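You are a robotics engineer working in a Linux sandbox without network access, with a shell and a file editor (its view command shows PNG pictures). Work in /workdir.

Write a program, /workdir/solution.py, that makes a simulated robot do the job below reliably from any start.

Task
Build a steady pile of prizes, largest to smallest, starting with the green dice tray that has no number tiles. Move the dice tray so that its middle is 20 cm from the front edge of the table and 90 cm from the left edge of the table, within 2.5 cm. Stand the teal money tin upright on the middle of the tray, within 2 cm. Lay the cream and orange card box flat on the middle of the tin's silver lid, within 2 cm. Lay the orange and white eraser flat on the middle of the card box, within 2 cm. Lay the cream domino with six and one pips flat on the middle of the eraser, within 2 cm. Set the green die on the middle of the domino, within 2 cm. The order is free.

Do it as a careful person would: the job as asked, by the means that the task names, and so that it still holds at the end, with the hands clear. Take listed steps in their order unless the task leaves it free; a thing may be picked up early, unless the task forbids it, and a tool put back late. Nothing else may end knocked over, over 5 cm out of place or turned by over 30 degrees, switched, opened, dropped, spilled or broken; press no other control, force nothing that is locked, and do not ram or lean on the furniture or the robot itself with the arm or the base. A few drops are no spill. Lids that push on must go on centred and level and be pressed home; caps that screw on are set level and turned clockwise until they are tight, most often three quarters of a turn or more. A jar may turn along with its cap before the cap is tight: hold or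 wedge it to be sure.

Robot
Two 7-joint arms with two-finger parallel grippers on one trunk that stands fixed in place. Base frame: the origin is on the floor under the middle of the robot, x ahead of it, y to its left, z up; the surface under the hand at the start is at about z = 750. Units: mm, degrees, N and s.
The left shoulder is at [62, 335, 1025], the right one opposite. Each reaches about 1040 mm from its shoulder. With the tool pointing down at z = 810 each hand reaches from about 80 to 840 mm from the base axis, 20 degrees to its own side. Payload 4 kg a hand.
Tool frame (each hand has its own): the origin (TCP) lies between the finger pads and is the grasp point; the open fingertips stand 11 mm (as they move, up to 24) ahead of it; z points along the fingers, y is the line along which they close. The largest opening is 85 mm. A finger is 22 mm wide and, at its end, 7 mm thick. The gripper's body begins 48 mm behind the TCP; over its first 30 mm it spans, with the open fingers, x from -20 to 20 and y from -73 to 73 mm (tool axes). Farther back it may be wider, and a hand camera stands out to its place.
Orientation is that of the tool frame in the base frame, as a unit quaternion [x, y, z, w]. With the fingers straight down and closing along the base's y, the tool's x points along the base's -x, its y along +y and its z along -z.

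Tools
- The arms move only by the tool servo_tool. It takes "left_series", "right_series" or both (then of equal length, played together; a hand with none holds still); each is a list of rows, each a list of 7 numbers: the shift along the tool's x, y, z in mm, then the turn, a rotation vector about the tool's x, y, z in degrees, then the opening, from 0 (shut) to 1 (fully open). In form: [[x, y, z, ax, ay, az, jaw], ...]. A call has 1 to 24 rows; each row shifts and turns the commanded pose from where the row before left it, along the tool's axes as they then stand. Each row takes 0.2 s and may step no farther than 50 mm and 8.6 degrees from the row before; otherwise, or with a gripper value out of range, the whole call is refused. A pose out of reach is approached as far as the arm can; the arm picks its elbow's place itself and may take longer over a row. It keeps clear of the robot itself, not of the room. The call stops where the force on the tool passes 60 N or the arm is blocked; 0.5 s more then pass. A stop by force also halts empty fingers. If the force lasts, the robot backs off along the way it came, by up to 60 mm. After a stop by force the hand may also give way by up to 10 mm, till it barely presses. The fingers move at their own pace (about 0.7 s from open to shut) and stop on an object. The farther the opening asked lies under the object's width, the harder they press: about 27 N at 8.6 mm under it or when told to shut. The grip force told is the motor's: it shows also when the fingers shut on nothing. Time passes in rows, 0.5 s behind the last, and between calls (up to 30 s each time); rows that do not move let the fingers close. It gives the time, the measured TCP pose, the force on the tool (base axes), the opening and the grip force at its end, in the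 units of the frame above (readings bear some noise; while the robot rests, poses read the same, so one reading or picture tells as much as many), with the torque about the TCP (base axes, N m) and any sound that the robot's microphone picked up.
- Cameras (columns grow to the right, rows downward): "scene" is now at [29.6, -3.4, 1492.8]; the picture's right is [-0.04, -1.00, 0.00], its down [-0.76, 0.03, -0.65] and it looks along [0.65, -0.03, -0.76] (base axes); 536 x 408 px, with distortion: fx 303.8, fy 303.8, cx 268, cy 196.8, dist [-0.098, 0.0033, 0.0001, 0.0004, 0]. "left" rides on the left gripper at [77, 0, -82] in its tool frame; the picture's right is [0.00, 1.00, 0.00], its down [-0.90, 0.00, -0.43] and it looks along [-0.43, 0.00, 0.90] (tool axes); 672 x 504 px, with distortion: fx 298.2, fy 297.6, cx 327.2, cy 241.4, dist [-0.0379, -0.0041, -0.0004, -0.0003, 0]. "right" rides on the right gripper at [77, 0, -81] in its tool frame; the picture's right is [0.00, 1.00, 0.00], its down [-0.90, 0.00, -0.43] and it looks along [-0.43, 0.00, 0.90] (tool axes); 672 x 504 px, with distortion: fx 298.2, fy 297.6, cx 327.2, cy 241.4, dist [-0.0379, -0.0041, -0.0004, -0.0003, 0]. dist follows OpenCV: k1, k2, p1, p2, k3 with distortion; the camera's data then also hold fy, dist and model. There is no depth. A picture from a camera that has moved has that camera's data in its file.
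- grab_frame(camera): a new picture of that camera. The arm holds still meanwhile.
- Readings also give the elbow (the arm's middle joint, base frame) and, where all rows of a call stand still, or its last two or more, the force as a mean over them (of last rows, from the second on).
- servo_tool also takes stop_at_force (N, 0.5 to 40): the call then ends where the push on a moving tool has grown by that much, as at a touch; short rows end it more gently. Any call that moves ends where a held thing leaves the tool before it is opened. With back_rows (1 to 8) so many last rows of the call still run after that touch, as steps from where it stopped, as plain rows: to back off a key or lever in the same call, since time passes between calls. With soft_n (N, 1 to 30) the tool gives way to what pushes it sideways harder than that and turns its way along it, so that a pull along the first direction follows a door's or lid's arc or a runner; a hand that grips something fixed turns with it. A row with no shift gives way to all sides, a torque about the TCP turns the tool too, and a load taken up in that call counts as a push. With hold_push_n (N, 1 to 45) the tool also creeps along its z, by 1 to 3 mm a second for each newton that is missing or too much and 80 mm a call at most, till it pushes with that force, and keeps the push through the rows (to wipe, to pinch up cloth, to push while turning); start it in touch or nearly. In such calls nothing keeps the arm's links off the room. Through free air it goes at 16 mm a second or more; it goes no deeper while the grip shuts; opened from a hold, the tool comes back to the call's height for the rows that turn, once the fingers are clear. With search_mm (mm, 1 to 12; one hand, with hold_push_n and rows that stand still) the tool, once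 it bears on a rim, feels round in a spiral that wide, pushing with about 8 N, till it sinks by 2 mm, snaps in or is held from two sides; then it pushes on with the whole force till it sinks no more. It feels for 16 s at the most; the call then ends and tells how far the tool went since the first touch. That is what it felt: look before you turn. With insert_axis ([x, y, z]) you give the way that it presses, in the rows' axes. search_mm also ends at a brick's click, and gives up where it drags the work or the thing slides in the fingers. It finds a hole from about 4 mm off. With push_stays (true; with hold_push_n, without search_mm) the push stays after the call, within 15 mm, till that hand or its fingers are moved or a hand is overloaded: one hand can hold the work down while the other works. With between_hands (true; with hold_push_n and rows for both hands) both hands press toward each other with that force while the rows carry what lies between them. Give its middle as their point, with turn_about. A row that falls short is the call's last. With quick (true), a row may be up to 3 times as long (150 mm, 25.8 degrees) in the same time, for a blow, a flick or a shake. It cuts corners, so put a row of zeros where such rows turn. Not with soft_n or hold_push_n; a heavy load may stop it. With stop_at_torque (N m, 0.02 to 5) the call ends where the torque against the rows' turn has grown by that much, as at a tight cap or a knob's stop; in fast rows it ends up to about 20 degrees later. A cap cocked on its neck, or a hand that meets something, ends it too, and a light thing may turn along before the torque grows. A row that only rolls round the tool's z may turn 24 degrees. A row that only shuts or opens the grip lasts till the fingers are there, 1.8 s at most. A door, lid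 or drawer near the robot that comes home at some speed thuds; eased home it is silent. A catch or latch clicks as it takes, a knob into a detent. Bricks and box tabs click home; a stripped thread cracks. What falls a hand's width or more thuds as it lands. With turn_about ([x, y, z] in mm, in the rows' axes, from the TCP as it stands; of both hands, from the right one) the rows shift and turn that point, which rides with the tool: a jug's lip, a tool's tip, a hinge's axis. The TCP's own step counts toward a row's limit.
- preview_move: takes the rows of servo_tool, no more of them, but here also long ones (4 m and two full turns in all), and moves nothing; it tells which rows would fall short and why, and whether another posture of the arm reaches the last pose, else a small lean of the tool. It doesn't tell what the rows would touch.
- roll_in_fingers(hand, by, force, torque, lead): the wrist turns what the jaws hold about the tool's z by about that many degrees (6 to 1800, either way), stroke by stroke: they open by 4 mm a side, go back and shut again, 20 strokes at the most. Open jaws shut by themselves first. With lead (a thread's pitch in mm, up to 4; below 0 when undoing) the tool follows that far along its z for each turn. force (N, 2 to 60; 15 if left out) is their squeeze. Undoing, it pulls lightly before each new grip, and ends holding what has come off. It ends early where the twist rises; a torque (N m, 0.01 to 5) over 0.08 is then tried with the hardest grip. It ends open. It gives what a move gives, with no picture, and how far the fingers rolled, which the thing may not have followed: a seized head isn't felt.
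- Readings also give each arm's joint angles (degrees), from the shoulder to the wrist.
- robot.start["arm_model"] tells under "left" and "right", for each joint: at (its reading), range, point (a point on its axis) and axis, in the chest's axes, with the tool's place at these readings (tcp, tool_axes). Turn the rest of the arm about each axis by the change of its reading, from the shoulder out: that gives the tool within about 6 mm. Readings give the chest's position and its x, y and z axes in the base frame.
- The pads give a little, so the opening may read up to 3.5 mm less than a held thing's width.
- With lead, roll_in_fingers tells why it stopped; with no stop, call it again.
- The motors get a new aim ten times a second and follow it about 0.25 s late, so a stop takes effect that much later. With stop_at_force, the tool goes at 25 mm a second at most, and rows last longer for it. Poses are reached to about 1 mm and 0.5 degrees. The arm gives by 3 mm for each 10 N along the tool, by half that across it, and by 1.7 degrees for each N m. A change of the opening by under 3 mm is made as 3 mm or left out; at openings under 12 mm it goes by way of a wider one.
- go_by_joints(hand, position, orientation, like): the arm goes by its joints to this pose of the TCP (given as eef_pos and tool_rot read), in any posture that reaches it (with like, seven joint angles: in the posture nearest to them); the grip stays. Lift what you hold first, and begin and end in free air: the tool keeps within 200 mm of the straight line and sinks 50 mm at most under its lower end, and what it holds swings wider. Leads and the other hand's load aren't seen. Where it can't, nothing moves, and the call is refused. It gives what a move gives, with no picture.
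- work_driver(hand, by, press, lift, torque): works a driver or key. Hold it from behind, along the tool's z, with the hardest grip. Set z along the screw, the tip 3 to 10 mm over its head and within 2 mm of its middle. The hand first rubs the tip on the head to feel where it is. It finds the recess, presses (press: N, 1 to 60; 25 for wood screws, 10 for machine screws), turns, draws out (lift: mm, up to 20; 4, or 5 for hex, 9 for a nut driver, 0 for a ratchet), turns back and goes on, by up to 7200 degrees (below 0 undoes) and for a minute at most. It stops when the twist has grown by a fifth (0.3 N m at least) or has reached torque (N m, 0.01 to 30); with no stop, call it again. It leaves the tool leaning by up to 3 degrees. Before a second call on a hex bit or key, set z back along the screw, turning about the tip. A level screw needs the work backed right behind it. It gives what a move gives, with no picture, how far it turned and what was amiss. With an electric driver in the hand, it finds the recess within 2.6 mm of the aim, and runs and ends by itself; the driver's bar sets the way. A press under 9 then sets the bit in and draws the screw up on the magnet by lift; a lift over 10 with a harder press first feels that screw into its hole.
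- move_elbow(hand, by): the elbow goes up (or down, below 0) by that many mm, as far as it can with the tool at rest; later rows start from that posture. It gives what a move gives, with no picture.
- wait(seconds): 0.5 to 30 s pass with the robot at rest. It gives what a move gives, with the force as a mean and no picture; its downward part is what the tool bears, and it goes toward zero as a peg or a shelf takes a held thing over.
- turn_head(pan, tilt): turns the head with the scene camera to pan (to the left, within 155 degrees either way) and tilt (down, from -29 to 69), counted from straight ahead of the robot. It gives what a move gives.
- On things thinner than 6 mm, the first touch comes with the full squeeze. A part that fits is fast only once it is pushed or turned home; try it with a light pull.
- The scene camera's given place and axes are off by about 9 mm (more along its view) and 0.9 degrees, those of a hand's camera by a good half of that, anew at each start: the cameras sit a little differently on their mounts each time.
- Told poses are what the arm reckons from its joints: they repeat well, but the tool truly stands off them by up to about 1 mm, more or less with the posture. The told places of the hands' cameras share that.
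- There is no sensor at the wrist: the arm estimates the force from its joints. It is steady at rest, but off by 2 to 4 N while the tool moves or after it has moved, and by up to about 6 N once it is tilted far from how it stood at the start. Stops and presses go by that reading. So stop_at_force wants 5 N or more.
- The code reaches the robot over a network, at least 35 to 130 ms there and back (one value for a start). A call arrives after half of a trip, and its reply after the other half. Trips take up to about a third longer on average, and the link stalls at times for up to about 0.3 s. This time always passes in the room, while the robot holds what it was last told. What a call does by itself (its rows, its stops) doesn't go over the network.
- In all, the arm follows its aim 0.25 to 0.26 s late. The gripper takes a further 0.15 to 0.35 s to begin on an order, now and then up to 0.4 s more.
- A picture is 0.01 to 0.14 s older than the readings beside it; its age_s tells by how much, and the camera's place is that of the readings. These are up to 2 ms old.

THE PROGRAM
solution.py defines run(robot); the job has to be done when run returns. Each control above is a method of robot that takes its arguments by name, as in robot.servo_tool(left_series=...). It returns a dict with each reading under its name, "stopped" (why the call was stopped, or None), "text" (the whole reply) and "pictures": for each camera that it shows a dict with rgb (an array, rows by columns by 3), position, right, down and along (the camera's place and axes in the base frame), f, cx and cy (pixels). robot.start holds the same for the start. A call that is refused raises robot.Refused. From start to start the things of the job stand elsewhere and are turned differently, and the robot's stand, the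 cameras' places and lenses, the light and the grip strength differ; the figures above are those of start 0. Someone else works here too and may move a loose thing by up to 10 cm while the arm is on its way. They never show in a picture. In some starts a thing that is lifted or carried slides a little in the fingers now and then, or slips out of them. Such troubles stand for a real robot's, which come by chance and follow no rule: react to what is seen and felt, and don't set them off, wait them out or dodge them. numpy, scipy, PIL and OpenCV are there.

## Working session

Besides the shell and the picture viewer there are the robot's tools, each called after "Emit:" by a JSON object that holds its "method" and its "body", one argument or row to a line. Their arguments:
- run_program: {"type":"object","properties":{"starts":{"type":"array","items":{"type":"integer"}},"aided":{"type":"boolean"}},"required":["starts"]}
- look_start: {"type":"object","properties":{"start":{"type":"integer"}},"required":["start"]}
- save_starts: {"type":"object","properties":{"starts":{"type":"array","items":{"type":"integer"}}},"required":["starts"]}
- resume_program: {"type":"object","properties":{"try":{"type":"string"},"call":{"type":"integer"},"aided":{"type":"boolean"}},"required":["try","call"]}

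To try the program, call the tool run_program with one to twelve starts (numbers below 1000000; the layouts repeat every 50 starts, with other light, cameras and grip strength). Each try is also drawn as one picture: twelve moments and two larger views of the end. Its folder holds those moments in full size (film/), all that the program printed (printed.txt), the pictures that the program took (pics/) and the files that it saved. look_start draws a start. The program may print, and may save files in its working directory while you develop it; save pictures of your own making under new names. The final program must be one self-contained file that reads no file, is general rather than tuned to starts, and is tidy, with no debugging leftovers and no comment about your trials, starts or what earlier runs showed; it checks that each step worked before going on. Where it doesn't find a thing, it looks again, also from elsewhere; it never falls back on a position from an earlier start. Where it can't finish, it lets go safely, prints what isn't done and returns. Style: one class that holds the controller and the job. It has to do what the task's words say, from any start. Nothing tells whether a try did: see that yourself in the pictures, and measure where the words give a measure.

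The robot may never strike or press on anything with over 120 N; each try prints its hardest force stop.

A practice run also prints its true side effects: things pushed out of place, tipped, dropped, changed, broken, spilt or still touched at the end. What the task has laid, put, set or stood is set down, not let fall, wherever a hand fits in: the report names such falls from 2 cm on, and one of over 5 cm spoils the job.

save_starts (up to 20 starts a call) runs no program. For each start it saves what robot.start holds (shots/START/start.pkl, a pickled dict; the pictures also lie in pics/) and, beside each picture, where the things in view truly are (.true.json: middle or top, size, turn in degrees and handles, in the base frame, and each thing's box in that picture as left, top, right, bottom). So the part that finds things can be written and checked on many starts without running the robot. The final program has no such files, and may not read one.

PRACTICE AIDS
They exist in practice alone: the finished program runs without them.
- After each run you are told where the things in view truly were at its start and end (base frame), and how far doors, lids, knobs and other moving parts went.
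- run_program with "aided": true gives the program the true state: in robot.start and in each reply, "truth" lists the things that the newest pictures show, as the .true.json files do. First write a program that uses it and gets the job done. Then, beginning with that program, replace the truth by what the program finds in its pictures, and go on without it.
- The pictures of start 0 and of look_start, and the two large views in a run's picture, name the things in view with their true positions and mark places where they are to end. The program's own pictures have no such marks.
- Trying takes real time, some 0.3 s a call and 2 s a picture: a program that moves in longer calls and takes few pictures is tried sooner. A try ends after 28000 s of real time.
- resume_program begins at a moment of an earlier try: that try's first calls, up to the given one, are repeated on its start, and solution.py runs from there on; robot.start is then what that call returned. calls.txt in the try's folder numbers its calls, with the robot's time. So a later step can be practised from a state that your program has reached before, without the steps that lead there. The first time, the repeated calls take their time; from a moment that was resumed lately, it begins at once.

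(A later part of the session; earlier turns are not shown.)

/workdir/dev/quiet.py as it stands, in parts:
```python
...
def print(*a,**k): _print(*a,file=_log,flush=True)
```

View /tmp/a.png

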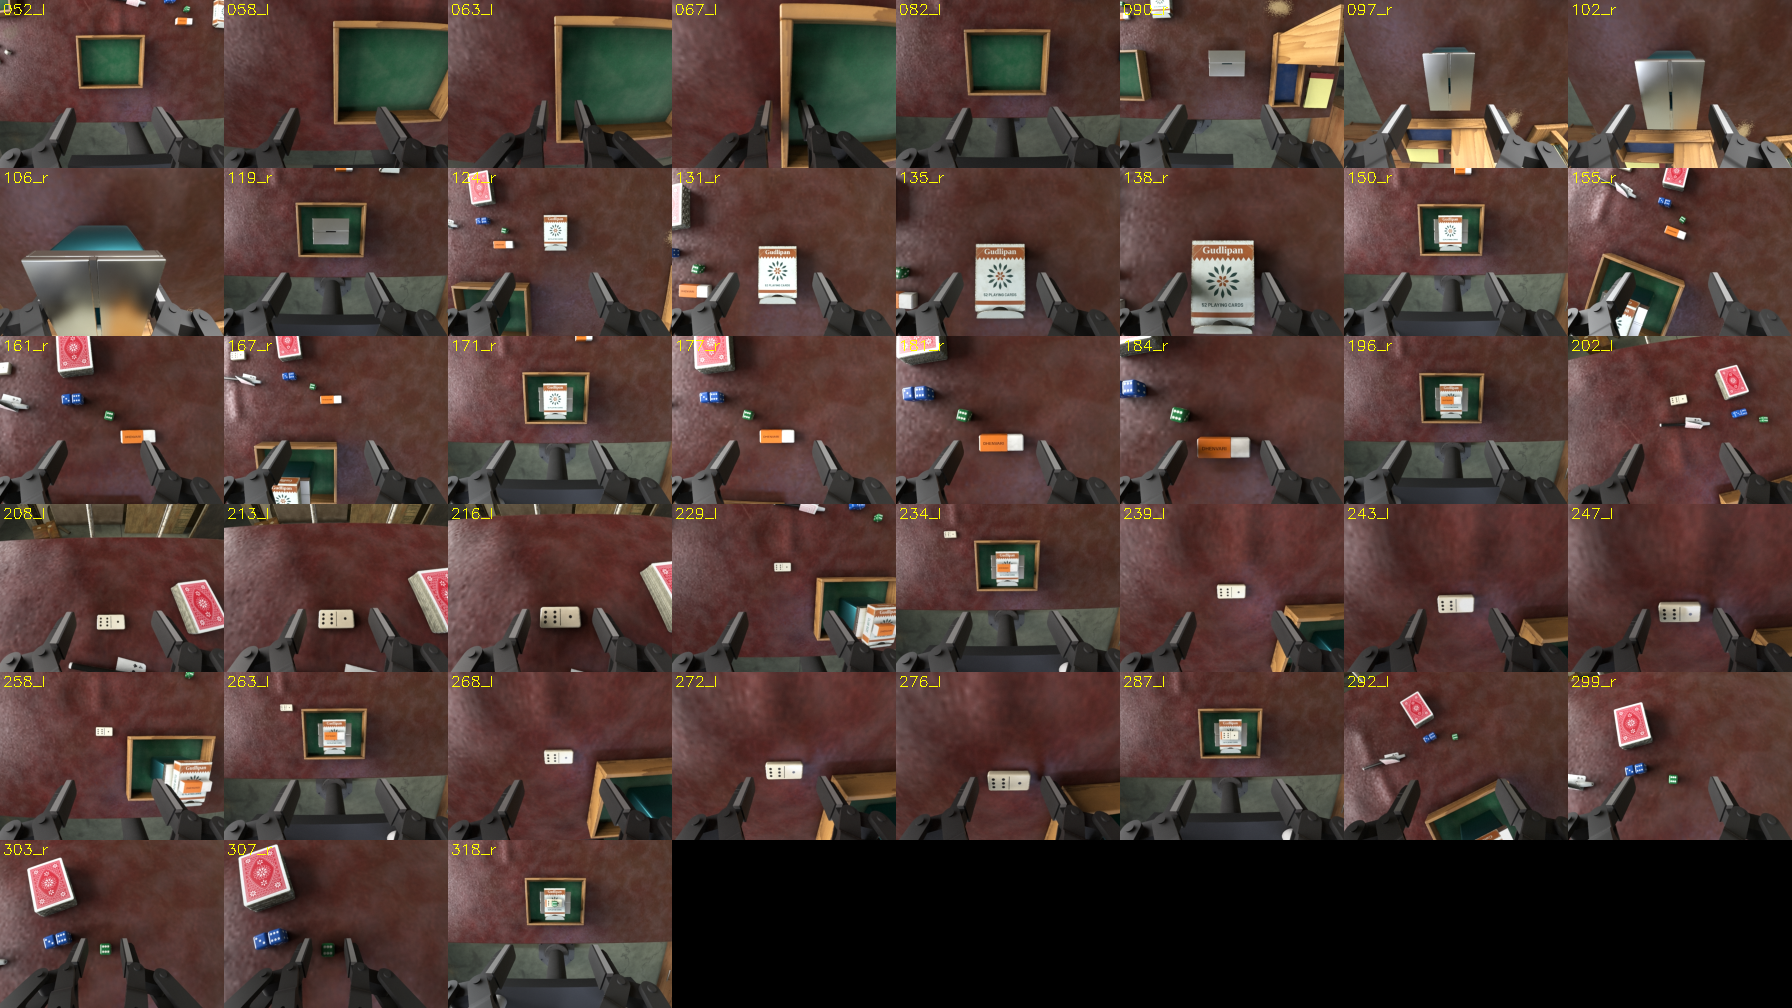

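View /workdir/runs/047_start596094/film.png

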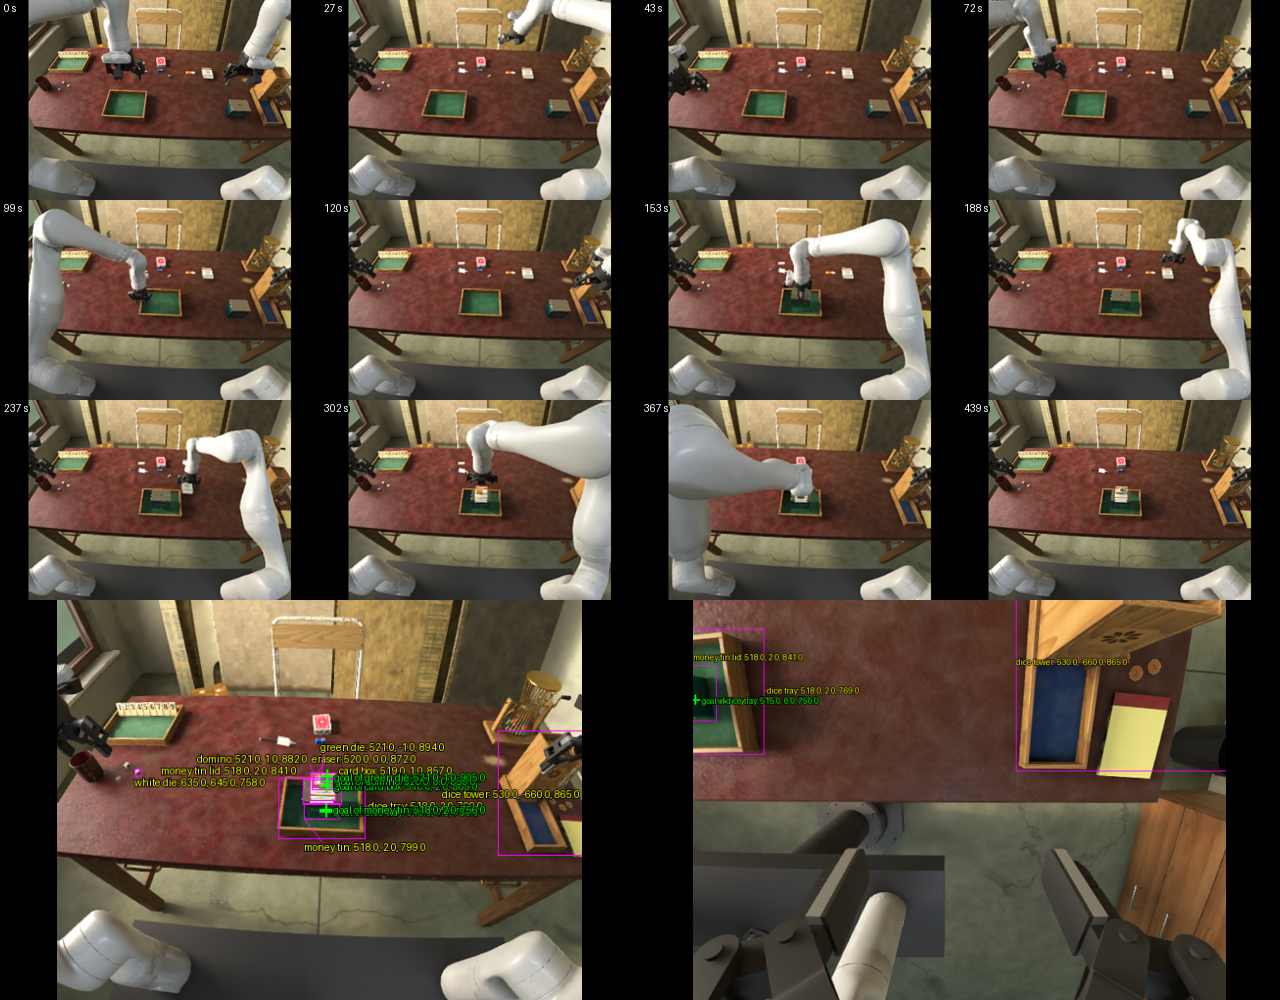

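```bash
cd /workdir && md5sum solution.py dev/main_v8.py && wc -l solution.py && python3 -c "import ast;t=ast.parse(open('solution.py').read());print([ (type(n).__name__, getattr(n,'name',None)) for n in t.body if hasattr(n,'name')])" && grep -nE "truth|open\(|pickle|imwrite|np\.load|np\.save" solution.py; ls runs | tail -3; ls runs/047
```

```text
0677137aa092ca70dda253328ed6befd  solution.py
0677137aa092ca70dda253328ed6befd  dev/main_v8.py
1153 solution.py
[('ClassDef', 'PileBuilder'), ('FunctionDef', 'run')]
047_start72401
047_start740267
047_start929960ls: cannot access 'runs/047': No such file or directory
```

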